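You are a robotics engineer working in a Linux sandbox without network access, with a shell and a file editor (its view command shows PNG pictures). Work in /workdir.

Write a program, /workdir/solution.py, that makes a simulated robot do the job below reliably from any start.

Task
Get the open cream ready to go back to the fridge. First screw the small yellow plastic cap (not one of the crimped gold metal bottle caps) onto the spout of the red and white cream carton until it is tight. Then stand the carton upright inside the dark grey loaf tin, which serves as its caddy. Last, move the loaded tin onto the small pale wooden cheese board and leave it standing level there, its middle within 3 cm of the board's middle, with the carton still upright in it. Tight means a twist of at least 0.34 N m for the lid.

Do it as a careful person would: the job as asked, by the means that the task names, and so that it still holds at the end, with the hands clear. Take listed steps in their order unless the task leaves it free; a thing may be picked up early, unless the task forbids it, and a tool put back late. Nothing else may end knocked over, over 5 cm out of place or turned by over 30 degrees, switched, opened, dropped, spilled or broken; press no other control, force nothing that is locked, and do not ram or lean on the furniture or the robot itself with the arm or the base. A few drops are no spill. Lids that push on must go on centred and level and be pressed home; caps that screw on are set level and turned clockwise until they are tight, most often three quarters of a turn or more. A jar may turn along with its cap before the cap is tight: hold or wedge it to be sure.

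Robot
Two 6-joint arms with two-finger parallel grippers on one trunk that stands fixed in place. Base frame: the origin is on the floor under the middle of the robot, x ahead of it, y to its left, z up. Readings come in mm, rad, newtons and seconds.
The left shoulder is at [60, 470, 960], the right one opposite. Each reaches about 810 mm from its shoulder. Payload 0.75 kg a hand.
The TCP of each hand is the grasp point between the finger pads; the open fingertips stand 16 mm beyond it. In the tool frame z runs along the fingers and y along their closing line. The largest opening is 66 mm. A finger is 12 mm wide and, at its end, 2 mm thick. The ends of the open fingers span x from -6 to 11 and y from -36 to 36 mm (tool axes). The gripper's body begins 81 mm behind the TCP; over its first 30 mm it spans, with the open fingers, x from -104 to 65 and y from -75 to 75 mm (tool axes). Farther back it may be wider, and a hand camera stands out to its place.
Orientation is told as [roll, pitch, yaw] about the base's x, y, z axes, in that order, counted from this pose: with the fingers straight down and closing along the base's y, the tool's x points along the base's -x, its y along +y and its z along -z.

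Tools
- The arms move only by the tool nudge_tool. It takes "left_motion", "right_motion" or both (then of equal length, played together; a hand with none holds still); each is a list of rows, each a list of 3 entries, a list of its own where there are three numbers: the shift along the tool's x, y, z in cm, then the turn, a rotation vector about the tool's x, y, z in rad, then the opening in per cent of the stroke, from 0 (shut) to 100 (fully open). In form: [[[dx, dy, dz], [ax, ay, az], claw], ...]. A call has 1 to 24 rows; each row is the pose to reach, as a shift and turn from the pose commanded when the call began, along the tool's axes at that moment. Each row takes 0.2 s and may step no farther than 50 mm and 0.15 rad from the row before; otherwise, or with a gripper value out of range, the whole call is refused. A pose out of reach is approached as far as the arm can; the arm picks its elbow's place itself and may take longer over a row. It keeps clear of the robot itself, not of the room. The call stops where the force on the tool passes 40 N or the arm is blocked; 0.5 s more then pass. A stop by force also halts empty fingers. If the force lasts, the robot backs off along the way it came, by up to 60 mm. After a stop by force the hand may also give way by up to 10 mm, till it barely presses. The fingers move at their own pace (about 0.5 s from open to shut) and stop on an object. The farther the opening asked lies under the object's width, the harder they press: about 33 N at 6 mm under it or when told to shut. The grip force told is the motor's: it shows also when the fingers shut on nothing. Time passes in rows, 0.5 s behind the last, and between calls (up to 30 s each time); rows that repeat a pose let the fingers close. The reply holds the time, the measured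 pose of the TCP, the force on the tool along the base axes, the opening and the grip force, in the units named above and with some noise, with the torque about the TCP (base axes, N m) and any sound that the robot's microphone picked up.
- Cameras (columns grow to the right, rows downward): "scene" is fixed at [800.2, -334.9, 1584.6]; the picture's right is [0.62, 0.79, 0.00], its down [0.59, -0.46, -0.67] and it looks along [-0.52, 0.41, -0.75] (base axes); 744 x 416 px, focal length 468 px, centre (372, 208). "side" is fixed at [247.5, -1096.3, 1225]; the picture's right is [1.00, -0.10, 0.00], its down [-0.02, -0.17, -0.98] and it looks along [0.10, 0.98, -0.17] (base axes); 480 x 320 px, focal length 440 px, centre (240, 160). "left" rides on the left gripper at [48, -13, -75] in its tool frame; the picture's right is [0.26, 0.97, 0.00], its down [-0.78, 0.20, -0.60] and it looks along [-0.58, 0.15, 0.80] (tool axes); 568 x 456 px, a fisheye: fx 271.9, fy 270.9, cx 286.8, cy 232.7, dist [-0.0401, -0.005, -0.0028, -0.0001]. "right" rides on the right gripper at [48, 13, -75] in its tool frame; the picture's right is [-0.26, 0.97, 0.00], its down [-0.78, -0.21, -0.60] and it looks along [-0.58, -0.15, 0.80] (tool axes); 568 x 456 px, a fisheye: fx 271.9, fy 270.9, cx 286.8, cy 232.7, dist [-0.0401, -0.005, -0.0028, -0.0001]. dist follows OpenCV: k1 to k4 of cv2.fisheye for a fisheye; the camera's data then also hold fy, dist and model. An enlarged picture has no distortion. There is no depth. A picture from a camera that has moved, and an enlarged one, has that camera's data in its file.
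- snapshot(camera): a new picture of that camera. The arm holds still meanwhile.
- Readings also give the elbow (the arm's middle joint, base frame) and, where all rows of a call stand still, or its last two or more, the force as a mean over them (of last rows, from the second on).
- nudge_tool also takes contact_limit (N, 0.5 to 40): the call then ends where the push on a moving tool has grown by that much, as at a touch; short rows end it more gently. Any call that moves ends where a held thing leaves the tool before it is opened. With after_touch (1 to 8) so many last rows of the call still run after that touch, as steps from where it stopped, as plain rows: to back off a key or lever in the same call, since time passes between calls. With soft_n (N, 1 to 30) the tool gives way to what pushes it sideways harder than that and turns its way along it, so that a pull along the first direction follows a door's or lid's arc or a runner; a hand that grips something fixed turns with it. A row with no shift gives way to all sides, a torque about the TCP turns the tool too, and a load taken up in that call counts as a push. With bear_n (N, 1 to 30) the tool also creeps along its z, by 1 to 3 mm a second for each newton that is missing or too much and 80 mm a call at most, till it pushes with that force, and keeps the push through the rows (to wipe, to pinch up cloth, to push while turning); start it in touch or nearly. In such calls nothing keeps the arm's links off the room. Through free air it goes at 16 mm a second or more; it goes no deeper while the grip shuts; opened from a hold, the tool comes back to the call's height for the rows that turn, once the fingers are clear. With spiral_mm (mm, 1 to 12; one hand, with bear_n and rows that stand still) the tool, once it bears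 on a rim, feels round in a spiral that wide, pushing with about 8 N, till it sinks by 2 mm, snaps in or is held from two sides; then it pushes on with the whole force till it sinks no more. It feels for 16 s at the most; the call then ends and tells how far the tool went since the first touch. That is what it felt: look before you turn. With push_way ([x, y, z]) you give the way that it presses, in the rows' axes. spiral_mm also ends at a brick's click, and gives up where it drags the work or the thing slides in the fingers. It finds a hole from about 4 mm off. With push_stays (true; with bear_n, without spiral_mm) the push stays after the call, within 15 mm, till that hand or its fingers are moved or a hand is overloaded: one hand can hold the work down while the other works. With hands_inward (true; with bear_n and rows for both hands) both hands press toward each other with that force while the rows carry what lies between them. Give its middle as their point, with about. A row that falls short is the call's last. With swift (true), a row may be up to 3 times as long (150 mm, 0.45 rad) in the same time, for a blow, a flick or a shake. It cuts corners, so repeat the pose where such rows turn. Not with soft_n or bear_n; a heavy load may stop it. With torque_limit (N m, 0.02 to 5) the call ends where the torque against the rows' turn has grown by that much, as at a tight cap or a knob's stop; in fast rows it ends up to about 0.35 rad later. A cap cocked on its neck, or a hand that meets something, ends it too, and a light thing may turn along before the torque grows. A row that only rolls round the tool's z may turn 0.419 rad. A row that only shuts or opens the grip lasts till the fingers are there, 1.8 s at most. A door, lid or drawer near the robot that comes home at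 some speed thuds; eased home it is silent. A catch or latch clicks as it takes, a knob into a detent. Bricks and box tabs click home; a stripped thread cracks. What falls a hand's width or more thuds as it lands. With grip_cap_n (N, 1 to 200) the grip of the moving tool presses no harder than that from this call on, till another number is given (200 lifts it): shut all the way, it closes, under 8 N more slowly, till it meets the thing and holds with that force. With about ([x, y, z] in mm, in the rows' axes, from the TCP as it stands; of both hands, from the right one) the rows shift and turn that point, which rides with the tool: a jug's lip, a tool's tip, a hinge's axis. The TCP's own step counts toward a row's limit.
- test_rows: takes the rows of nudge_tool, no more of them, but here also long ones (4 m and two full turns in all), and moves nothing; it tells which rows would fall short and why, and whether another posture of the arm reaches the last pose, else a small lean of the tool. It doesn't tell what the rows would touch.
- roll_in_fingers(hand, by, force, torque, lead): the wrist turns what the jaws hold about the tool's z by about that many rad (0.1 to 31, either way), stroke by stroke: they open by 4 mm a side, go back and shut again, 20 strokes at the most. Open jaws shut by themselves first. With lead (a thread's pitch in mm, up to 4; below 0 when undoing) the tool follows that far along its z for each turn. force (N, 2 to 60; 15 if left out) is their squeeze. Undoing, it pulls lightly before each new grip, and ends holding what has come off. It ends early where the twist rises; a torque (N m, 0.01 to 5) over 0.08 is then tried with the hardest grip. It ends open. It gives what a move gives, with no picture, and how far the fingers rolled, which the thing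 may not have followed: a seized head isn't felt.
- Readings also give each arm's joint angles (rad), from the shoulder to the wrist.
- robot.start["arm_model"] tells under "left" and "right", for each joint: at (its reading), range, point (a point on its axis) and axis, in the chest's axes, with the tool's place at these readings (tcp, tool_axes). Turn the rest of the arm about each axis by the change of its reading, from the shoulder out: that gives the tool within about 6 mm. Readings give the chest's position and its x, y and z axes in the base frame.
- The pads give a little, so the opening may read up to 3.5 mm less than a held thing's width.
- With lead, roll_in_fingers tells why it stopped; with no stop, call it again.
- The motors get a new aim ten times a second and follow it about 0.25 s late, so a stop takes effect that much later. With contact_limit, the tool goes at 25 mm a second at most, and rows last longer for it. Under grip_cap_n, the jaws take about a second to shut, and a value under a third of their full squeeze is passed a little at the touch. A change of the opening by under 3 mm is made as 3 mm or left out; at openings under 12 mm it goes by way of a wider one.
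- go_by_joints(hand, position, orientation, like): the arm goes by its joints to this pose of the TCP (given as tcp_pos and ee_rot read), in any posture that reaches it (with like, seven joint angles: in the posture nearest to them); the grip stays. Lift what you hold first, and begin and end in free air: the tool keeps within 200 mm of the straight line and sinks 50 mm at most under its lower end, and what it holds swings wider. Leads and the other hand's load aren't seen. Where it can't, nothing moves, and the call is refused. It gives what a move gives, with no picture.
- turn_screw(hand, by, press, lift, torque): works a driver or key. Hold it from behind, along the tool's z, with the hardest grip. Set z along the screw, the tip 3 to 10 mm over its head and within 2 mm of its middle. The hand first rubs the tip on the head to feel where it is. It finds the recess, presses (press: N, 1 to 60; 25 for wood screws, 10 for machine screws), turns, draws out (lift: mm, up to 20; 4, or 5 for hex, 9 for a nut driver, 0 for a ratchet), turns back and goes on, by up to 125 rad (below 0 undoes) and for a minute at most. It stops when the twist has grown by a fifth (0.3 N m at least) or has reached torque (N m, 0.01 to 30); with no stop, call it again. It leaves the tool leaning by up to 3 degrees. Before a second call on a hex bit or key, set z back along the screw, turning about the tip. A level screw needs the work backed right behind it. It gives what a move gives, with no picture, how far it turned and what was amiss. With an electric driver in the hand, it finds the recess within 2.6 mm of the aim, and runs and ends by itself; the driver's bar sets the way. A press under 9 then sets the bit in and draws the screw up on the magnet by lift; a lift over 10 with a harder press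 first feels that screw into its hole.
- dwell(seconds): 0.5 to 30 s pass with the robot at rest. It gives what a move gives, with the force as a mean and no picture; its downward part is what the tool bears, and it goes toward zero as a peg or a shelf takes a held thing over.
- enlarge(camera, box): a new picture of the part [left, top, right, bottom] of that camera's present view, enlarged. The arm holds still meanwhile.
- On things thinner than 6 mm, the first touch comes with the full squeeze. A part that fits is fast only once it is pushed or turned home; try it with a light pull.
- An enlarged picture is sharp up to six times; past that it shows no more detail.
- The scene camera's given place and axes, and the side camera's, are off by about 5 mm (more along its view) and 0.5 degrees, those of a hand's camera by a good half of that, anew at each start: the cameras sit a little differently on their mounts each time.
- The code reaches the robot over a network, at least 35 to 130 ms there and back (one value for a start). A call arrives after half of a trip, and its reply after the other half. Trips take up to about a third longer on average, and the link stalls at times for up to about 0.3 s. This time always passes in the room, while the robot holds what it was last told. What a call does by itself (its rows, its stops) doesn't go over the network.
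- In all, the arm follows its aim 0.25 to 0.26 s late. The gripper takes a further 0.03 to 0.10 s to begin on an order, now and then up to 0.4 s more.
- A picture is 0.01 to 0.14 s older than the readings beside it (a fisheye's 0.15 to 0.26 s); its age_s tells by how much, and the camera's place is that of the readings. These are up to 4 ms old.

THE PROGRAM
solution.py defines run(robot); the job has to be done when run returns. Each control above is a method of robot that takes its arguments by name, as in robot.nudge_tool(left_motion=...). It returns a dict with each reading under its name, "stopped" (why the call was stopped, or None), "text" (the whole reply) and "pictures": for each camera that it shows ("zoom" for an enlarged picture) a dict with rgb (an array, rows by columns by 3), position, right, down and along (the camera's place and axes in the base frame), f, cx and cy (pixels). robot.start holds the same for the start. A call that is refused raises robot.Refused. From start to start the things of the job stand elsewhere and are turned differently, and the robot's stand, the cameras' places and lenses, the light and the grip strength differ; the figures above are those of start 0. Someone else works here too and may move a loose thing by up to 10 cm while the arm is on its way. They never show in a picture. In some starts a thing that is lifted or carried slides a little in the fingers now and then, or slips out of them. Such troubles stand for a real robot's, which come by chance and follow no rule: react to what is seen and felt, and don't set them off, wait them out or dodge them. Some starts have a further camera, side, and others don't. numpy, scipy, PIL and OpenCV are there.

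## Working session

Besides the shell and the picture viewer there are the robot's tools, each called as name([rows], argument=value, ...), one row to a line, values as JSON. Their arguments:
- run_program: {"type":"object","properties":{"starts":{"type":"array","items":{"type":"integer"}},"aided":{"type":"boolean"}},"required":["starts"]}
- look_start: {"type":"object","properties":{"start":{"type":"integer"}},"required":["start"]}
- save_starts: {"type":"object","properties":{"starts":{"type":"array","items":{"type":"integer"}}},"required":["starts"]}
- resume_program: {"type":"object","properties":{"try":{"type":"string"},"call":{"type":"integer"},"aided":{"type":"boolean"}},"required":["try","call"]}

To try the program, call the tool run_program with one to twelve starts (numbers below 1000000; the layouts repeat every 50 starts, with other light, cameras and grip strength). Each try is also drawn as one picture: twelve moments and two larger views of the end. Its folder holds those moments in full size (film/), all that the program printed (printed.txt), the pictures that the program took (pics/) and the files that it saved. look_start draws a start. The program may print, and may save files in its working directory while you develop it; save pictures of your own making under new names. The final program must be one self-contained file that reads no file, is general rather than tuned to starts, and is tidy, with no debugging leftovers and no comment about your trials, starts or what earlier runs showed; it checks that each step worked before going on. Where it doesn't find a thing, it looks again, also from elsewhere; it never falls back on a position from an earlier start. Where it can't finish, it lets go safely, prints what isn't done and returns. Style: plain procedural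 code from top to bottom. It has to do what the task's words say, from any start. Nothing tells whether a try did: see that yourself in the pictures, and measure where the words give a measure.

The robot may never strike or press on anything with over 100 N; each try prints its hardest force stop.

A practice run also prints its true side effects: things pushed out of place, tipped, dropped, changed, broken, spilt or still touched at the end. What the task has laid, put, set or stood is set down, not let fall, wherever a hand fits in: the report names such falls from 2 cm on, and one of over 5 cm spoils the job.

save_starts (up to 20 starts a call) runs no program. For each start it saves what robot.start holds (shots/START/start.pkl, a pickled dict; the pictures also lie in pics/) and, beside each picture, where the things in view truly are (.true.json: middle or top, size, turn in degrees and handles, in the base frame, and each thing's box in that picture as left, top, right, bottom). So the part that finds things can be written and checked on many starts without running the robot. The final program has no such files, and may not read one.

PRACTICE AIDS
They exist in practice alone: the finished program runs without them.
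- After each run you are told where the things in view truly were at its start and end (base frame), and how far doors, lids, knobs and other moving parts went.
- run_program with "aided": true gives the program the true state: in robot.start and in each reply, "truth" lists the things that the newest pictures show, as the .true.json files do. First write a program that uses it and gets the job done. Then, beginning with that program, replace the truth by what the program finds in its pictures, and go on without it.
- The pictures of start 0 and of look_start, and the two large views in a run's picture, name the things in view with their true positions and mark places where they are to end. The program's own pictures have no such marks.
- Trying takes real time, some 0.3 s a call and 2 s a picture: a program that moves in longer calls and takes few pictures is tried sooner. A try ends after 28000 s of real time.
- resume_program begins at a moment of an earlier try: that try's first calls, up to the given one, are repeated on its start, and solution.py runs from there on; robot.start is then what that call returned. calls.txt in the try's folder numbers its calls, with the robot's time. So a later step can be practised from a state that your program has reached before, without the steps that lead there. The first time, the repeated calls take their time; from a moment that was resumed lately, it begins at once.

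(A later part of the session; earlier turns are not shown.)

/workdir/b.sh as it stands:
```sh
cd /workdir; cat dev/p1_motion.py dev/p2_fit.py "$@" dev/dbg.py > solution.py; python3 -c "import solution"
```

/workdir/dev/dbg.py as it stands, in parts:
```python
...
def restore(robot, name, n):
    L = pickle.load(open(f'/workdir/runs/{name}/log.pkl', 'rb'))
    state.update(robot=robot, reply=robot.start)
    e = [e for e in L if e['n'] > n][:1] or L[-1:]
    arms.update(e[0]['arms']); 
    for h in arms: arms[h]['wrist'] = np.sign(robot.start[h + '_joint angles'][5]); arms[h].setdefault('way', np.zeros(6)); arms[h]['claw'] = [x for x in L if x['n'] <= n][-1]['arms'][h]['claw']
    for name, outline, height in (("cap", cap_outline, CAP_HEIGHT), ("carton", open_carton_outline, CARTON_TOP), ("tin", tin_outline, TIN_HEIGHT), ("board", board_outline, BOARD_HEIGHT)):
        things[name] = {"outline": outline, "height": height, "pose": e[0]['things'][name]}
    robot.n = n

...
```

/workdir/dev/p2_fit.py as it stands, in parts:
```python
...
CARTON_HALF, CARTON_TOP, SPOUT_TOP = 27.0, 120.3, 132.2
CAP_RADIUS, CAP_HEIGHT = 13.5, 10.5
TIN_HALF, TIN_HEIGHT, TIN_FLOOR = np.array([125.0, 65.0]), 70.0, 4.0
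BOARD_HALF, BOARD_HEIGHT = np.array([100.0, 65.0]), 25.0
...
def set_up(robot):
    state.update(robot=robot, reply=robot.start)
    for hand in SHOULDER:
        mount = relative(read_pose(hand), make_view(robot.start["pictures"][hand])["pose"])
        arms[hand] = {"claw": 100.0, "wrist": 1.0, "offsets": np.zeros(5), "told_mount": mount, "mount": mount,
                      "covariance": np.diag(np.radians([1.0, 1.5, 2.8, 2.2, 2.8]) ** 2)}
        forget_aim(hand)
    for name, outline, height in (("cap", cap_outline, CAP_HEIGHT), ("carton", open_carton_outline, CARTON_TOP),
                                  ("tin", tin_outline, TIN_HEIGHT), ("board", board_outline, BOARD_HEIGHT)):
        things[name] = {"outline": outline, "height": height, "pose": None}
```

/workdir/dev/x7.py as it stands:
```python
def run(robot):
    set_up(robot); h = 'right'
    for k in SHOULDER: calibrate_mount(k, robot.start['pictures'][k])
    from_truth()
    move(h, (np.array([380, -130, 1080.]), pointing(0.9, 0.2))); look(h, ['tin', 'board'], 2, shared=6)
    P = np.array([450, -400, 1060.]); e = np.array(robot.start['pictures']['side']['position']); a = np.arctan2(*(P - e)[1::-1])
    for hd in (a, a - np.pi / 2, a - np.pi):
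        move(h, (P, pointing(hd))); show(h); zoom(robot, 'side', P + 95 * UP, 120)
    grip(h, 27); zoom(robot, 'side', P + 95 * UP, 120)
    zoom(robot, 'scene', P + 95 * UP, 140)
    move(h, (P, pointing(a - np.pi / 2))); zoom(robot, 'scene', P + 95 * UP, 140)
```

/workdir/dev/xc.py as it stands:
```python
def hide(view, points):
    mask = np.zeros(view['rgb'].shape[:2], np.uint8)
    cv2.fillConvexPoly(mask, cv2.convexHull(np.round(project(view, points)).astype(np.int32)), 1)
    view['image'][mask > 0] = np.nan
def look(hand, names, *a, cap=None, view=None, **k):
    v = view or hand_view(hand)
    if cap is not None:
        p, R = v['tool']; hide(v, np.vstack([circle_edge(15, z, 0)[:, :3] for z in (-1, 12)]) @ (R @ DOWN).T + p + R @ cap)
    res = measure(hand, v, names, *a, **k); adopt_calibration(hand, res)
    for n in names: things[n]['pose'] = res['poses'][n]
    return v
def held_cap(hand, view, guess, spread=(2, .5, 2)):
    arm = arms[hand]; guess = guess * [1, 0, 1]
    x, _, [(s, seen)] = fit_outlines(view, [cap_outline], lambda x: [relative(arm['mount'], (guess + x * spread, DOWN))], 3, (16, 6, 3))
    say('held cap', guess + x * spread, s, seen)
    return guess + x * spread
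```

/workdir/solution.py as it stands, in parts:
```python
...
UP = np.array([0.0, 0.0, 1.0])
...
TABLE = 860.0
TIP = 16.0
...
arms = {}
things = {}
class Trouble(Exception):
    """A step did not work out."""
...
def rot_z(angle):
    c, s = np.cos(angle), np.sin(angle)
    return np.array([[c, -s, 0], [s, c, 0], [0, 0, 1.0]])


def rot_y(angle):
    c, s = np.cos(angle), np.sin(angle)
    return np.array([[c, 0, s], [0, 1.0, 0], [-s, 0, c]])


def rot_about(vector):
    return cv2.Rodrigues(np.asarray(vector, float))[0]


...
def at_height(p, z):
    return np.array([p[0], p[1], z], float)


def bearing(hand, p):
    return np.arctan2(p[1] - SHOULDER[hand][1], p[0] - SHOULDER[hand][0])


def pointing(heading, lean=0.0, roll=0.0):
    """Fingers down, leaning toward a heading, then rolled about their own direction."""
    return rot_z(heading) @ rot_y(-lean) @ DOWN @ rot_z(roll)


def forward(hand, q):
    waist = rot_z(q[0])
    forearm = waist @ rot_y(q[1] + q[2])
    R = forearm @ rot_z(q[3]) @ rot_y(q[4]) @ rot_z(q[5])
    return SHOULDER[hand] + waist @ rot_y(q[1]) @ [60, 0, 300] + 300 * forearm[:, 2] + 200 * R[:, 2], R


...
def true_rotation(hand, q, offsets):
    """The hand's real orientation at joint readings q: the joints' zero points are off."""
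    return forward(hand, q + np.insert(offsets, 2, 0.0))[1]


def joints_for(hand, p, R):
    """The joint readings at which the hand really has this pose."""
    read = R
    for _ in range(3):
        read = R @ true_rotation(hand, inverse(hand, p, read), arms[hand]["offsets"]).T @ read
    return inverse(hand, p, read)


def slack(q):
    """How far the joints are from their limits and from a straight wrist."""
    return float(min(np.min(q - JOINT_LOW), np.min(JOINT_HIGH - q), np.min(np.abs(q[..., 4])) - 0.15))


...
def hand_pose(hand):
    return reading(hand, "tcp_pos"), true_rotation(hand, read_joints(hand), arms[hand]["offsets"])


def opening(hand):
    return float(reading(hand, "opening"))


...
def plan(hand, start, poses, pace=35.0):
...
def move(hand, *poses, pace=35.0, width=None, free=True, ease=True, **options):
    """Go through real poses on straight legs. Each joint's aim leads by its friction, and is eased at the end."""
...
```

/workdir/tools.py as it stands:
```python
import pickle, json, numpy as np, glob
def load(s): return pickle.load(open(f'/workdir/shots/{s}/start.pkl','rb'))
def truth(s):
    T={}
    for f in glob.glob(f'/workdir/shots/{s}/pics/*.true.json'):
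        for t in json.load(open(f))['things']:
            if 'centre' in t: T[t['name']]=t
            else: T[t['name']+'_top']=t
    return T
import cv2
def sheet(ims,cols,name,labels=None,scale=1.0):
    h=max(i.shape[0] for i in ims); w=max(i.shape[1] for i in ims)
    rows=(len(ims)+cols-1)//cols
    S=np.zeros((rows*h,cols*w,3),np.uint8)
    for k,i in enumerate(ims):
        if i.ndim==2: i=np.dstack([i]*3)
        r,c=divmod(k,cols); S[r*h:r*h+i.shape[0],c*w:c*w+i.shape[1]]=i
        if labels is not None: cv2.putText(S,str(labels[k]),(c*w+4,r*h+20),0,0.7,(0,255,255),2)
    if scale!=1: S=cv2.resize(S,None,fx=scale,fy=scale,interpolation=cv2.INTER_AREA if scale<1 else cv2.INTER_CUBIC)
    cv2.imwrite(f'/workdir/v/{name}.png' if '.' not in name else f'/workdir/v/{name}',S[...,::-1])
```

View /workdir/v/a.jpg

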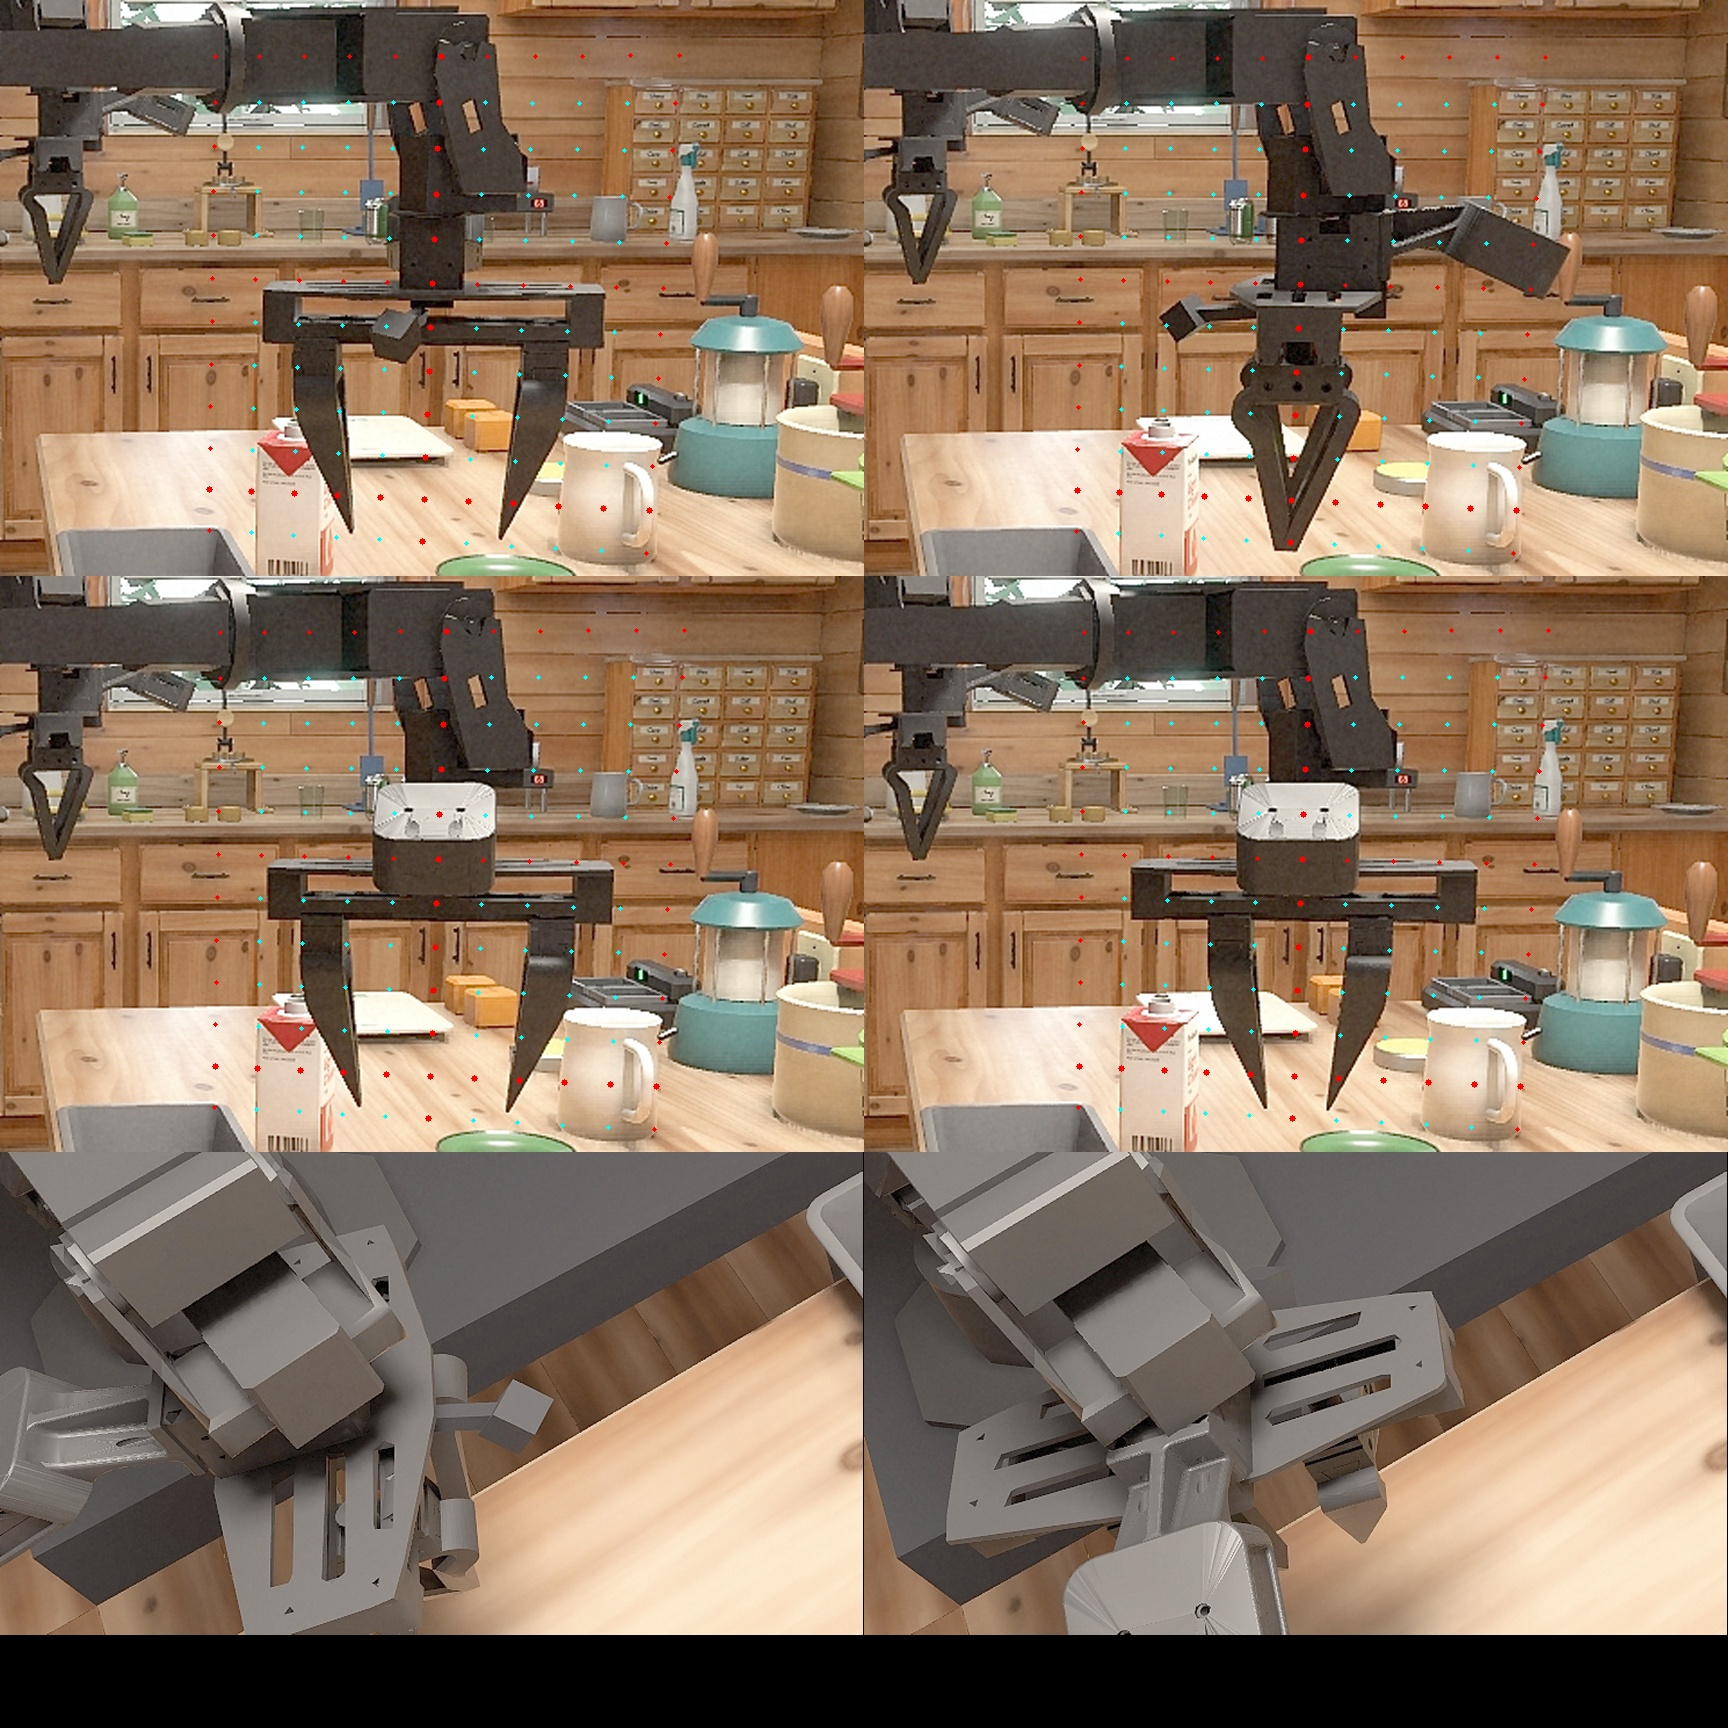

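```bash
cd /workdir; cat > dev/p3_plan.py <<'E'


# ---------------------------------------------------------------- room for the hands

def block(xs, ys, zs):
    """Points all over a box."""
    axes = [np.linspace(a, b, int(np.ceil((b - a) / 16)) + 1) for a, b in (xs, ys, zs)]
    points = np.stack(np.meshgrid(*axes), -1).reshape(-1, 3)
    return points[np.any((points == points.min(0)) | (points == points.max(0)), axis=1)]


HAND_PARTS = [block((-22, 22), (-75, 75), (-98, -70)), block((-38, 30), (-36, 36), (-98, -85)),
              block((40, 62), (-25, 25), (-92, -70)), block((-38, 30), (-28, 28), (-220, -98)),
              block((-22, 22), (-22, 22), (-13, 13)) @ rot_y(0.44).T + [-90, 0, -118]]
HAND_BODY = np.vstack(HAND_PARTS)
FINGER = np.array([[x, y, z] for z, left, right, thick in ((16, -3, 9, 3), (6, -6, 11, 7), (-4, -9, 13, 11), (-14, -12, 15, 15),
                                                           (-28, -18, 20, 21), (-42, -25, 28, 26), (-56, -25, 25, 26))
                   for x in (left, (left + right) / 2, right) for y in ((16 - z) * 0.08, thick)])
SOLIDS = {"cap": [(CAP_RADIUS, CAP_RADIUS, CAP_HEIGHT)], "carton": [(28.5, 28.5, CARTON_TOP + 1), (14, 14, SPOUT_TOP + 3)],
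          "tin": [(*TIN_HALF, TIN_HEIGHT)], "board": [(*BOARD_HALF, BOARD_HEIGHT)]}


def placed(pose, points):
    return points @ pose[1].T + pose[0]


def shifted(pose, shift):
    return pose[0] + shift, pose[1]


def yaw_of(pose):
    return np.arctan2(pose[1][1, 0], pose[1][0, 0])


def finger_points(width):
    finger = FINGER + [0, width / 2, 0]
    return np.vstack([finger, finger * [1, -1, 1]])


def thing_points(name):
    return np.vstack([block((-a, a), (-b, b), (0, top)) for a, b, top in SOLIDS[name]])


def distance_to(points, name, pose):
    local = (points - pose[0]) @ pose[1]
    nearest = np.inf
    for a, b, top in SOLIDS[name]:
        beyond = np.abs(local - [0, 0, top / 2]) - [a, b, top / 2]
        nearest = min(nearest, np.min(np.linalg.norm(np.maximum(beyond, 0), axis=1) + np.minimum(beyond.max(1), 0)))
    return nearest


def scenery(*left_out, **moved):
    """The poses of the things, without some and with others put elsewhere."""
    poses = {name: thing["pose"] for name, thing in things.items() if thing["pose"] is not None}
    return {name: pose for name, pose in {**poses, **moved}.items() if name not in left_out}


def room(points, poses):
    return min([distance_to(points, name, pose) for name, pose in poses.items()] + [200.0])


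def grasp_room(tool, width, name, poses):
    """The least gap around a hand at a grasp; the fingers may touch the thing that they take."""
    body = placed(tool, HAND_BODY)
    others = {other: pose for other, pose in poses.items() if other != name}
    return min(room(body, poses), room(placed(tool, finger_points(width)), others), body[:, 2].min() - TABLE)


def ease_of(hand, *tools):
    """How far from its limits the arm is at the worst of these poses."""
    return min(slack(joints_for(hand, *tool)) for tool in tools)


def tool_for(pose, held):
    """The hand's pose that puts a thing, held at this pose in the hand, at a pose in the room."""
    R = pose[1] @ held[1].T
    return pose[0] - R @ held[0], R


def route(hand, goal, points, poses, margin=12.0):
    """Poses that lead to a goal and keep these points of the hand and its load clear; None if there are none."""
    start = hand_pose(hand)
    least = min(margin, room(placed(start, points), poses) - 2, room(placed(goal, points), poses) - 2)
    floor = min(TABLE + margin, placed(start, points)[:, 2].min() - 2, placed(goal, points)[:, 2].min() - 2)

    def over(pose, z, back):
        inward = rot_z(bearing(hand, pose[0]))[:, 0]
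        return at_height(pose[0], max(z, pose[0][2])) - back * inward, pose[1]

    def upright(pose):
        return pose[0], rot_about(np.cross(pose[1][:, 2], -UP) * 0.8) @ pose[1]

    ways = [[goal]]
    for z in (960, 1000, 1040, 1080):
        for back in (0, 60, 130):
            a, b = over(start, z, back), over(goal, z, back)
            ways += [[b, goal], [a, goal], [a, b, goal]]
            if arms[hand]["load"] is None and z > 1000:
                ways += [[a, upright(a), upright(b), b, goal]]
    for way in ways:
        path = plan(hand, start, way, 25.0)
        if path is not None:
            swept = np.vstack([placed((forward(hand, q)[0], true_rotation(hand, q, arms[hand]["offsets"])), points) for q in path])
            if swept[:, 2].min() >= floor and room(swept, poses) >= least:
                return way
    return None


def go(hand, *poses, **options):
    stopped = move(hand, *poses, **options)
    if stopped:
        raise Trouble(f"the {hand} hand was stopped: {stopped}")


def travel(hand, goal, width=None, pace=35.0, riders=()):
    """Go to a pose around all known things, with whatever the hand holds."""
    load = arms[hand]["load"]
    points = [HAND_BODY, finger_points(max(opening(hand), width or 0))]
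    if load:
        points.append(placed(arms[hand]["held"], thing_points(load)))
    way = route(hand, goal, np.vstack(points), scenery(load, *riders))
    if way is None:
        raise Trouble(f"the {hand} hand has no free way to {np.round(goal[0])}")
    go(hand, *way, width=width, pace=pace)


# ---------------------------------------------------------------- grasps

def cap_grasp(pose, heading, lean=0.0):
    R = pointing(heading, lean)
    return pose[0] + (1.0 + 4 * np.cos(lean) + 7 * np.sin(lean)) * UP - R @ [1.5, 0, 12], R


def carton_grasp(pose, heading, lean, roll):
    R = pointing(heading, lean, roll)
    return pose[0] + 90 * UP - R @ [2, 0, 6], R


def hold_grasp(pose, heading):
    """From the side, camera on top, shallow enough to leave the spout to the other hand."""
    R = pointing(heading, 1.12, np.pi)
    return pose[0] + 96 * UP - 17 * rot_z(heading)[:, 0], R


def tin_grasp(pose, side, along, lean, roll):
    """Astride a long wall, sloping with it and leaning along it."""
    R = pose[1] @ rot_about([-0.29 * side, 0, 0]) @ pointing(0.0, lean, roll)
    return placed(pose, np.array([along, side * 50.5, TIN_HEIGHT - 33])) - R @ [3, 0, TIP], R


def backed_off(tool, distance):
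    return shifted(tool, -distance * tool[1][:, 2])
E
python3 - <<'E'
s=open('/workdir/dev/p2_fit.py').read()
s=s.replace('"wrist": 1.0, ','"wrist": 1.0, "load": None, ')
open('/workdir/dev/p2_fit.py','w').write(s)
s=open('/workdir/dev/dbg.py').read()
s=s.replace("arms[h].setdefault('way', np.zeros(6));","arms[h].setdefault('way', np.zeros(6)); arms[h].setdefault('load', None);")
open('/workdir/dev/dbg.py','w').write(s)
E
sed -i 's#dev/p2_fit.py#dev/p2_fit.py dev/p3_plan.py#' b.sh; bash b.sh dev/xc.py dev/x7.py
cat > dev/t2.py <<'E'
import sys; sys.path.insert(0,'/workdir'); sys.path.insert(0,'dev')
from tools import *
import solution as S
from solution import *
class R: start=load(12)
S.set_up(R); print(len(HAND_BODY))
# tin grasp orientation
p,Rr=tin_grasp((np.array([350,-100,860.]),rot_z(np.pi/2)),1,0,0,0); print(p,Rr)
# hold feasibility map
for y in range(0,261,20):
    print(y,end=': ')
    for x in range(330,511,30):
        pose=(np.array([x,y,860.]),np.eye(3))
        ok=[h for h in range(-20,121,5) if ease_of('right',hold_grasp(pose,np.radians(h)),backed_off(hold_grasp(pose,np.radians(h)),60),shifted(hold_grasp(pose,np.radians(h)),85*UP))>0.12]
        L=ease_of('left',(pose[0]+(SPOUT_TOP+50)*UP,pointing(bearing('left',pose[0]))))
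        s=''
        if ok:
            a=np.array(ok); cuts=np.split(a,np.where(np.diff(a)>5)[0]+1); s=','.join(f'{c[0]}..{c[-1]}' for c in cuts)
        print(f"{'L' if L>0.12 else '-'}{s:18s}",end='')
    print()
# hand-hand gap
from scipy.spatial import cKDTree
pose=(np.zeros(3),np.eye(3)); t=hold_grasp(pose,0)
P=cKDTree(placed(t,np.vstack([HAND_BODY,finger_points(55)])))
for w in (26,40):
    print(w,[int(P.query(placed((139*UP,pointing(a)),np.vstack([HAND_BODY,finger_points(w)])))[0].min()) for a in np.radians(np.arange(0,360,20))])
print(placed(t,HAND_BODY)[:,2].min())
E
python3 dev/t2.py
```

```text
458
[294.9 -97.  912.3] [[-0.  -1.   0.3]
 [-1.   0.  -0. ]
 [ 0.  -0.3 -1. ]]
0: --20..45,75..120   --20..45,70..120   --20..40,70..120   --20..40,65..120   --15..35,65..115   --15..35,60..110   --10..30,60..100   
20: L-20..50,75..120   --20..45,70..120   --15..45,70..120   --15..40,65..120   --10..40,65..115   --10..35,65..105   --5..35,60..100    
40: L-15..50,75..120   L-15..45,75..120   --10..45,70..120   --10..40,70..120   --5..40,65..110    --5..35,65..105    -0..35,65..95      
60: L-10..50,75..120   L-5..45,75..120    --5..45,70..120    --5..40,70..115    -0..40,70..110     -5..35,65..100     -5..35,65..90      
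80: L-5..50,75..120    L0..50,75..120     L0..45,75..120     -5..40,70..110     -5..40,70..105     -10..40,65..95     -15..35,65..90     
100: L5..50,80..120     L5..50,75..120     L5..45,75..115     L10..45,70..105    -10..40,70..100    -15..40,70..90     -20..40,65..85     
120: L10..50,80..120    L10..50,80..115    L10..45,75..110    L15..45,75..100    L20..40,70..95     -25..40,70..85     -30..40,65..75     
140: L15..50,80..115    L15..50,80..110    L20..45,75..105    L20..45,75..95     L25..45,70..90     -30..40,70..80     -40..40,65..70     
160: L20..50,80..110    L25..50,80..105    L25..50,75..100    L30..45,75..90     L35..45,70..85     L40..45,70..70     -                  
180: L30..55,80..105    L30..50,80..100    L35..50,75..95     L35..50,75..85     L45..45,70..75     L                  -                  
200: L35..55,80..100    L40..55,80..95     L40..50,75..85     L50..50,75..75     L                  L                  L                  
220: L45..55,80..95     L50..55,80..85     L55..55,75..75     L                  L                  L                  L                  
240: L55..55,80..85     L                  L                  L                  L                  L                  L                  
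260: L                  L                  L                  L                  L                  L                  L                  
26 [19, 13, 6, 7, 10, 11, 7, 8, 16, 22, 16, 8, 7, 11, 10, 7, 6, 13]
40 [16, 14, 5, 1, 6, 5, 1, 7, 16, 19, 16, 7, 1, 5, 6, 1, 5, 14]
44.26242149794982
```

```bash
cd /workdir && ls -la . dev runs | head -120 && cat b.sh && wc -l dev/*.py
```

```text
.:
total 76
drwxr-xr-x  8 agent agent  4096 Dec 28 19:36 .
drwxr-xr-x 22 root  root   4096 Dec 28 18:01 ..
-rw-r--r--  1 agent agent   123 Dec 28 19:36 b.sh
drwxr-xr-x  2 agent agent  4096 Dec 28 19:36 dev
drwxr-xr-x  2 agent agent  4096 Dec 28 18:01 pics
drwxr-xr-x 19 agent agent  4096 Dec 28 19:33 runs
drwxr-xr-x 22 agent agent  4096 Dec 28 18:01 shots
-rw-r--r--  1 agent agent 36469 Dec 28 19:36 solution.py
drwxr-xr-x  3 agent agent  4096 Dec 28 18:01 start0
-rw-r--r--  1 agent agent  1004 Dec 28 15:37 tools.py
drwxr-xr-x  2 agent agent  4096 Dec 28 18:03 v

dev:
total 172
drwxr-xr-x 2 agent agent  4096 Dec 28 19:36 .
drwxr-xr-x 8 agent agent  4096 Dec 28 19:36 ..
-rw-r--r-- 1 agent agent  2067 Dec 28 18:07 a10.py
-rw-r--r-- 1 agent agent   989 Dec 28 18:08 a11.py
-rw-r--r-- 1 agent agent  1428 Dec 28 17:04 a3.py
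-rw-r--r-- 1 agent agent   697 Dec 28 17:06 a4.py
-rw-r--r-- 1 agent agent  1249 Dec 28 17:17 a5.py
-rw-r--r-- 1 agent agent   815 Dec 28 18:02 a6.py
-rw-r--r-- 1 agent agent  1289 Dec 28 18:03 a7.py
-rw-r--r-- 1 agent agent  2108 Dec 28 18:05 a8.py
-rw-r--r-- 1 agent agent  1444 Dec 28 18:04 a9.py
-rw-r--r-- 1 agent agent   626 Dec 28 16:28 an2.py
-rw-r--r-- 1 agent agent  5159 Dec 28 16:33 base.py
-rw-r--r-- 1 agent agent  3880 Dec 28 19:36 dbg.py
-rw-r--r-- 1 agent agent  1355 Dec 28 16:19 e1.py
-rw-r--r-- 1 agent agent  1954 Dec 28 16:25 e2.py
-rw-r--r-- 1 agent agent  1185 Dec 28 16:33 e3.py
-rw-r--r-- 1 agent agent  5002 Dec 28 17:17 fit0.py
-rw-r--r-- 1 agent agent   608 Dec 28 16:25 kin.py
-rw-r--r-- 1 agent agent   476 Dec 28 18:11 lg.py
-rw-r--r-- 1 agent agent  1329 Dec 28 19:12 ov.py
-rw-r--r-- 1 agent agent 10976 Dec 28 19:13 p1_motion.py
-rw-r--r-- 1 agent agent 13841 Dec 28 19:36 p2_fit.py
-rw-r--r-- 1 agent agent  6194 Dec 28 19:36 p3_plan.py
-rw-r--r-- 1 agent agent  1363 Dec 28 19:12 t1.py
-rw-r--r-- 1 agent agent  1304 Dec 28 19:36 t2.py
-rw-r--r-- 1 agent agent  1136 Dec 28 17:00 vis0.py
-rw-r--r-- 1 agent agent  2675 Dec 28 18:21 x1.py
-rw-r--r-- 1 agent agent   568 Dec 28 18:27 x2.py
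-rw-r--r-- 1 agent agent  2383 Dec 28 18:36 x3.py
-rw-r--r-- 1 agent agent  1756 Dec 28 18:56 x4.py
-rw-r--r-- 1 agent agent  2171 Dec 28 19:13 x5.py
-rw-r--r-- 1 agent agent   815 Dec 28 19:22 x6.py
-rw-r--r-- 1 agent agent   675 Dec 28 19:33 x7.py
-rw-r--r-- 1 agent agent   903 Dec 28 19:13 xc.py

runs:
total 76
drwxr-xr-x 19 agent agent 4096 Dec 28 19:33 .
drwxr-xr-x  8 agent agent 4096 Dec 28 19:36 ..
drwxr-xr-x  2 agent agent 4096 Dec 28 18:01 002_start0
drwxr-xr-x  2 agent agent 4096 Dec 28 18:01 003_start0
drwxr-xr-x  2 agent agent 4096 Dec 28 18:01 004_start0
drwxr-xr-x  2 agent agent 4096 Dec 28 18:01 004_start2
drwxr-xr-x  2 agent agent 4096 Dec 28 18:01 004_start5
drwxr-xr-x  2 agent agent 4096 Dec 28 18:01 004_start7
drwxr-xr-x  4 agent agent 4096 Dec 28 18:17 005_start2
drwxr-xr-x  4 agent agent 4096 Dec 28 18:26 006_start12
drwxr-xr-x  4 agent agent 4096 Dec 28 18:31 007_start12
drwxr-xr-x  3 agent agent 4096 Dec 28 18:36 008_start12
drwxr-xr-x  4 agent agent 4096 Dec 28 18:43 009_start12
drwxr-xr-x  4 agent agent 4096 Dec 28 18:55 010_start12
drwxr-xr-x  4 agent agent 4096 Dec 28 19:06 011_start12
drwxr-xr-x  4 agent agent 4096 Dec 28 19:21 012_start14
drwxr-xr-x  4 agent agent 4096 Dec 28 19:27 013_start14
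drwxr-xr-x  4 agent agent 4096 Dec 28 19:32 014_start12
drwxr-xr-x  4 agent agent 4096 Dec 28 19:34 015_start0
cd /workdir; cat dev/p1_motion.py dev/p2_fit.py dev/p3_plan.py "$@" dev/dbg.py > solution.py; python3 -c "import solution"
   33 dev/a10.py
   15 dev/a11.py
   19 dev/a3.py
   13 dev/a4.py
   20 dev/a5.py
   15 dev/a6.py
   20 dev/a7.py
   36 dev/a8.py
   26 dev/a9.py
   10 dev/an2.py
   93 dev/base.py
   61 dev/dbg.py
   21 dev/e1.py
   31 dev/e2.py
   15 dev/e3.py
   79 dev/fit0.py
   15 dev/kin.py
   10 dev/lg.py
   22 dev/ov.py
  292 dev/p1_motion.py
  266 dev/p2_fit.py
  153 dev/p3_plan.py
   22 dev/t1.py
   27 dev/t2.py
   20 dev/vis0.py
   44 dev/x1.py
    9 dev/x2.py
   40 dev/x3.py
   27 dev/x4.py
   34 dev/x5.py
   14 dev/x6.py
   11 dev/x7.py
   16 dev/xc.py
 1529 total
```

```bash
cd /workdir && cat dev/p1_motion.py
```

```text
import cv2
import numpy as np
from scipy.spatial.transform import Rotation

# Lengths are in mm and angles in rad. A pose is a pair (position, rotation matrix) in the base frame.
UP = np.array([0.0, 0.0, 1.0])
DOWN = np.diag([-1.0, 1.0, -1.0])
TABLE = 860.0
TIP = 16.0
STROKE = 66.0
SHOULDER = {"left": np.array([60.0, 470.0, 960.0]), "right": np.array([60.0, -470.0, 960.0])}
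JOINT_LOW = np.array([-3.0, -1.7, 0.42, -2.9, -1.75, -2.98])
JOINT_HIGH = np.array([3.0, 1.17, 3.0, 2.9, 2.15, 2.98])
JOINT_PLAY = np.array([5, 18, 7, 5, 5, 4]) * 1e-3
JOINT_STIFFNESS = np.array([43, 265, 227, 10.4, 37, 10.4]) * 1e3
JOINT_SAG = np.array([0, 9, 0, 0, 2, 0]) * 1e-3

state = {}
arms = {}
things = {}


class Trouble(Exception):
    """A step did not work out."""


# ---------------------------------------------------------------- geometry

def rot_z(angle):
    c, s = np.cos(angle), np.sin(angle)
    return np.array([[c, -s, 0], [s, c, 0], [0, 0, 1.0]])


def rot_y(angle):
    c, s = np.cos(angle), np.sin(angle)
    return np.array([[c, 0, s], [0, 1.0, 0], [-s, 0, c]])


def rot_about(vector):
    return cv2.Rodrigues(np.asarray(vector, float))[0]


def rot_vector(R):
    return Rotation.from_matrix(R).as_rotvec()


def wrap(angle, period=2 * np.pi):
    return (angle + period / 2) % period - period / 2


def flat(vector):
    return float(np.hypot(vector[0], vector[1]))


def at_height(p, z):
    return np.array([p[0], p[1], z], float)


def bearing(hand, p):
    return np.arctan2(p[1] - SHOULDER[hand][1], p[0] - SHOULDER[hand][0])


def pointing(heading, lean=0.0, roll=0.0):
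    """Fingers down, leaning toward a heading, then rolled about their own direction."""
    return rot_z(heading) @ rot_y(-lean) @ DOWN @ rot_z(roll)


def forward(hand, q):
    waist = rot_z(q[0])
    forearm = waist @ rot_y(q[1] + q[2])
    R = forearm @ rot_z(q[3]) @ rot_y(q[4]) @ rot_z(q[5])
    return SHOULDER[hand] + waist @ rot_y(q[1]) @ [60, 0, 300] + 300 * forearm[:, 2] + 200 * R[:, 2], R


def inverse(hand, p, R):
    wrist = p - 200 * R[:, 2] - SHOULDER[hand]
    upper, crook = np.hypot(60, 300), np.arctan2(60, 300)
    bend = np.arccos(np.clip((wrist @ wrist - upper ** 2 - 300 ** 2) / (600 * upper), -1, 1))
    waist = np.arctan2(wrist[1], wrist[0])
    lift = np.arctan2(flat(wrist), wrist[2]) - np.arctan2(300 * np.sin(bend), upper + 300 * np.cos(bend))
    W = (rot_z(waist) @ rot_y(lift + bend)).T @ R
    side = arms[hand]["wrist"]
    return np.array([waist, lift - crook, bend + crook, np.arctan2(side * W[1, 2], side * W[0, 2]),
                     side * np.arccos(np.clip(W[2, 2], -1, 1)), np.arctan2(side * W[2, 1], -side * W[2, 0])])


def true_rotation(hand, q, offsets):
    """The hand's real orientation at joint readings q: the joints' zero points are off."""
    return forward(hand, q + np.insert(offsets, 2, 0.0))[1]


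def joints_for(hand, p, R):
    """The joint readings at which the hand really has this pose."""
    read = R
    for _ in range(3):
        read = R @ true_rotation(hand, inverse(hand, p, read), arms[hand]["offsets"]).T @ read
    return inverse(hand, p, read)


def slack(q):
    """How far the joints are from their limits and from a straight wrist."""
    return float(min(np.min(q - JOINT_LOW), np.min(JOINT_HIGH - q), np.min(np.abs(q[..., 4])) - 0.15))


# ---------------------------------------------------------------- readings

def reading(hand, name):
    return np.array(state["reply"][f"{hand}_{name}"], float)


def read_pose(hand):
    return reading(hand, "tcp_pos"), Rotation.from_euler("xyz", reading(hand, "ee_rot")).as_matrix() @ DOWN


def read_joints(hand):
    return inverse(hand, *read_pose(hand))


def hand_pose(hand):
    return reading(hand, "tcp_pos"), true_rotation(hand, read_joints(hand), arms[hand]["offsets"])


def opening(hand):
    return float(reading(hand, "opening"))


# ---------------------------------------------------------------- motion

def nudge(hand, rows, **options):
    """Play rows of (shift in mm, turn) with the hand's present grip order; tell why they stopped."""
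    motion = [[[float(v) / 10 for v in shift], [float(v) for v in turn], arms[hand]["claw"]] for shift, turn in rows]
    state["reply"] = state["robot"].nudge_tool(**{f"{hand}_motion": motion}, **options)
    return state["reply"]["stopped"]


def forget_aim(hand):
    """The commanded pose is no longer known: guess it from the reading."""
    arms[hand]["aim"] = read_joints(hand) - JOINT_SAG
    arms[hand]["doubt"] = (3 * JOINT_PLAY) ** 2
    arms[hand]["way"] = np.zeros(6)


def grip(hand, width, **options):
    arms[hand]["claw"] = float(np.clip(100 * width / STROKE, 0, 100))
    nudge(hand, [(np.zeros(3), np.zeros(3))], **options)
    return opening(hand)


def leg(hand, start, end, pace):
    """Joint readings along a straight leg, turning whichever way the wrist allows; None if there is none."""
    (p0, R0), (p1, R1) = start, end
    quat = Rotation.from_matrix(R1 @ R0.T).as_quat()
    twist = wrap(2 * np.arctan2(quat[2], quat[3]))
    swing = rot_vector(rot_z(-twist) @ R1 @ R0.T)
    q0 = joints_for(hand, p0, R0)
    for turn in (twist, twist - 2 * np.pi * np.sign(twist)):
        rows = max(np.linalg.norm(p1 - p0) / pace, np.hypot(turn, np.linalg.norm(swing)) / min(0.125, pace / 200))
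        count = int(np.ceil(rows)) + 1
        speed = np.minimum(1.0, 0.5 * np.minimum(np.arange(count), np.arange(count)[::-1]) + 0.5)
        path = np.array([joints_for(hand, p0 + t * (p1 - p0), rot_z(t * turn) @ rot_about(t * swing) @ R0)
                         for t in np.cumsum(speed) / speed.sum()])
        if slack(path) > min(0.0, slack(q0) - 0.02) and np.abs(np.diff(np.vstack([q0, path]), axis=0)).max() < 0.9:
            return list(path)
    return None


def plan(hand, start, poses, pace=35.0):
    path = []
    for end in poses:
        part = leg(hand, start, end, pace)
        if part is None:
            return None
        path += part
        start = end
    return path


def play(hand, aims, **options):
    """Command the joints through these aims, in as many calls as it takes."""
    arm = arms[hand]
    steps, last = [], arm["aim"]
    for q in aims:
        for count in range(1, 30):
            part = [last + (q - last) * k / count for k in range(count + 1)]
            poses = [forward(hand, a) for a in part]
            if all(np.linalg.norm(a[0] - b[0]) < 49 and np.linalg.norm(rot_vector(a[1].T @ b[1])) < 0.147
                   for a, b in zip(poses, poses[1:])):
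                break
        steps += part[1:]
        last = q
    while steps:
        p0, R0 = forward(hand, arm["aim"])
        count = 1
        while count < min(24, len(steps)) and np.linalg.norm(rot_vector(R0.T @ forward(hand, steps[count])[1])) < 2.8:
            count += 1
        part, steps = steps[:count], steps[count:]
        poses = [forward(hand, q) for q in part]
        stopped = nudge(hand, [(R0.T @ (p - p0), rot_vector(R0.T @ R)) for p, R in poses], **options)
        arm["aim"] = part[-1]
        p, R = read_pose(hand)
        if not stopped and (np.linalg.norm(p - poses[-1][0]) > 60 or np.linalg.norm(rot_vector(R.T @ poses[-1][1])) > 0.25):
            stopped = "the arm did not follow"
        if stopped:
            forget_aim(hand)
            return stopped
    return None


def move(hand, *poses, pace=35.0, width=None, free=True, ease=True, **options):
    """Go through real poses on straight legs. Each joint's aim leads by its friction, and is eased at the end."""
    arm = arms[hand]
    path = plan(hand, hand_pose(hand), poses, pace)
    if path is None:
        raise Trouble(f"the {hand} hand cannot reach {np.round(poses[-1][0])}")
    if width is not None:
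        arm["claw"] = float(np.clip(100 * width / STROKE, 0, 100))
    first = last = read_joints(hand)
    way, aims = arm["way"], []
    for q in path:
        moving = np.abs(q - last) > 1e-3
        way, last = np.where(moving, np.sign(q - last), way), np.where(moving, q, last)
        aims.append(q - JOINT_SAG + way * JOINT_PLAY)
    arm["way"] = 0 * way if ease else way
    stopped = play(hand, aims + [aims[-1], path[-1] - JOINT_SAG + arm["way"] * JOINT_PLAY], **options)
    if free and not stopped:
        noise = (0.6 * JOINT_PLAY) ** 2 * np.where(np.abs(path[-1] - first) > JOINT_PLAY, 0.2, 1.0)
        arm["doubt"] = arm["doubt"] + 0.002 ** 2
        gain = arm["doubt"] / (arm["doubt"] + noise)
        arm["aim"] = arm["aim"] + gain * (read_joints(hand) - path[-1])
        arm["doubt"] = arm["doubt"] * (1 - gain)
    return stopped


def change_wrist(hand, pose, side):
    """Go by the joints to a pose with the wrist bent down (side 1) or up (side -1)."""
    arms[hand]["wrist"] = side
    q = joints_for(hand, *pose)
    p, R = forward(hand, q)
    mirror = -1.0 if hand == "left" else 1.0
    try:
        state["reply"] = state["robot"].go_by_joints(
            hand=hand, position=p.tolist(), orientation=Rotation.from_matrix(R @ DOWN).as_euler("xyz").tolist(),
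            like=(np.insert(q, 2, 0.0) * [mirror, 1, 1, 1, mirror, 1, mirror]).tolist())
    except state["robot"].Refused:
        pass
    arms[hand]["wrist"] = 1.0 if reading(hand, "joint angles")[5] > 0 else -1.0
    forget_aim(hand)
    if arms[hand]["wrist"] != side or np.linalg.norm(reading(hand, "tcp_pos") - p) > 30:
        raise Trouble(f"the {hand} wrist did not change its posture")
    arms[hand]["aim"] = q


def twist(hand, angle, step=0.14, **options):
    """Roll the wrist alone; positive is clockwise for fingers that point down."""
    count = int(np.ceil(abs(angle) / step))
    return play(hand, [arms[hand]["aim"] + np.eye(6)[5] * angle * min(k + 1, count) / count for k in range(count + 2)], **options)


def jacobian(hand):
    q = read_joints(hand)
    return np.column_stack([(forward(hand, q + 1e-4 * e)[0] - forward(hand, q)[0]) / 1e-4 for e in np.eye(6)])


def inch(hand, change, rows=1):
    """Change the joints by a little, taking up the friction of those that reverse."""
    arm = arms[hand]
    way = np.where(np.abs(change) > 5e-4, np.sign(change), arm["way"])
    start = arm["aim"] + (way - arm["way"]) * JOINT_PLAY
    arm["way"] = way
    return play(hand, [start + change * min(k + 1, rows) / rows for k in range(rows + 1)])


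def sink(hand, depth, rows):
    p, R = read_pose(hand)
    return inch(hand, inverse(hand, p - depth * UP, R) - inverse(hand, p, R), rows)


def press(hand, force):
    """Add to the hand's downward push, in N."""
    return inch(hand, -force * jacobian(hand)[2] / JOINT_STIFFNESS, 3)


def line_up(hand, p):
    """Bring the TCP right above a point with the waist and the wrist's bend alone."""
    for _ in range(4):
        miss = (p - reading(hand, "tcp_pos"))[:2]
        if flat(miss) < 0.45:
            break
        change = np.zeros(6)
        change[[0, 4]] = np.linalg.solve(jacobian(hand)[:2, [0, 4]], miss)
        say('   line', miss, reading(hand, 'tcp_pos')[2])
        inch(hand, change)
```

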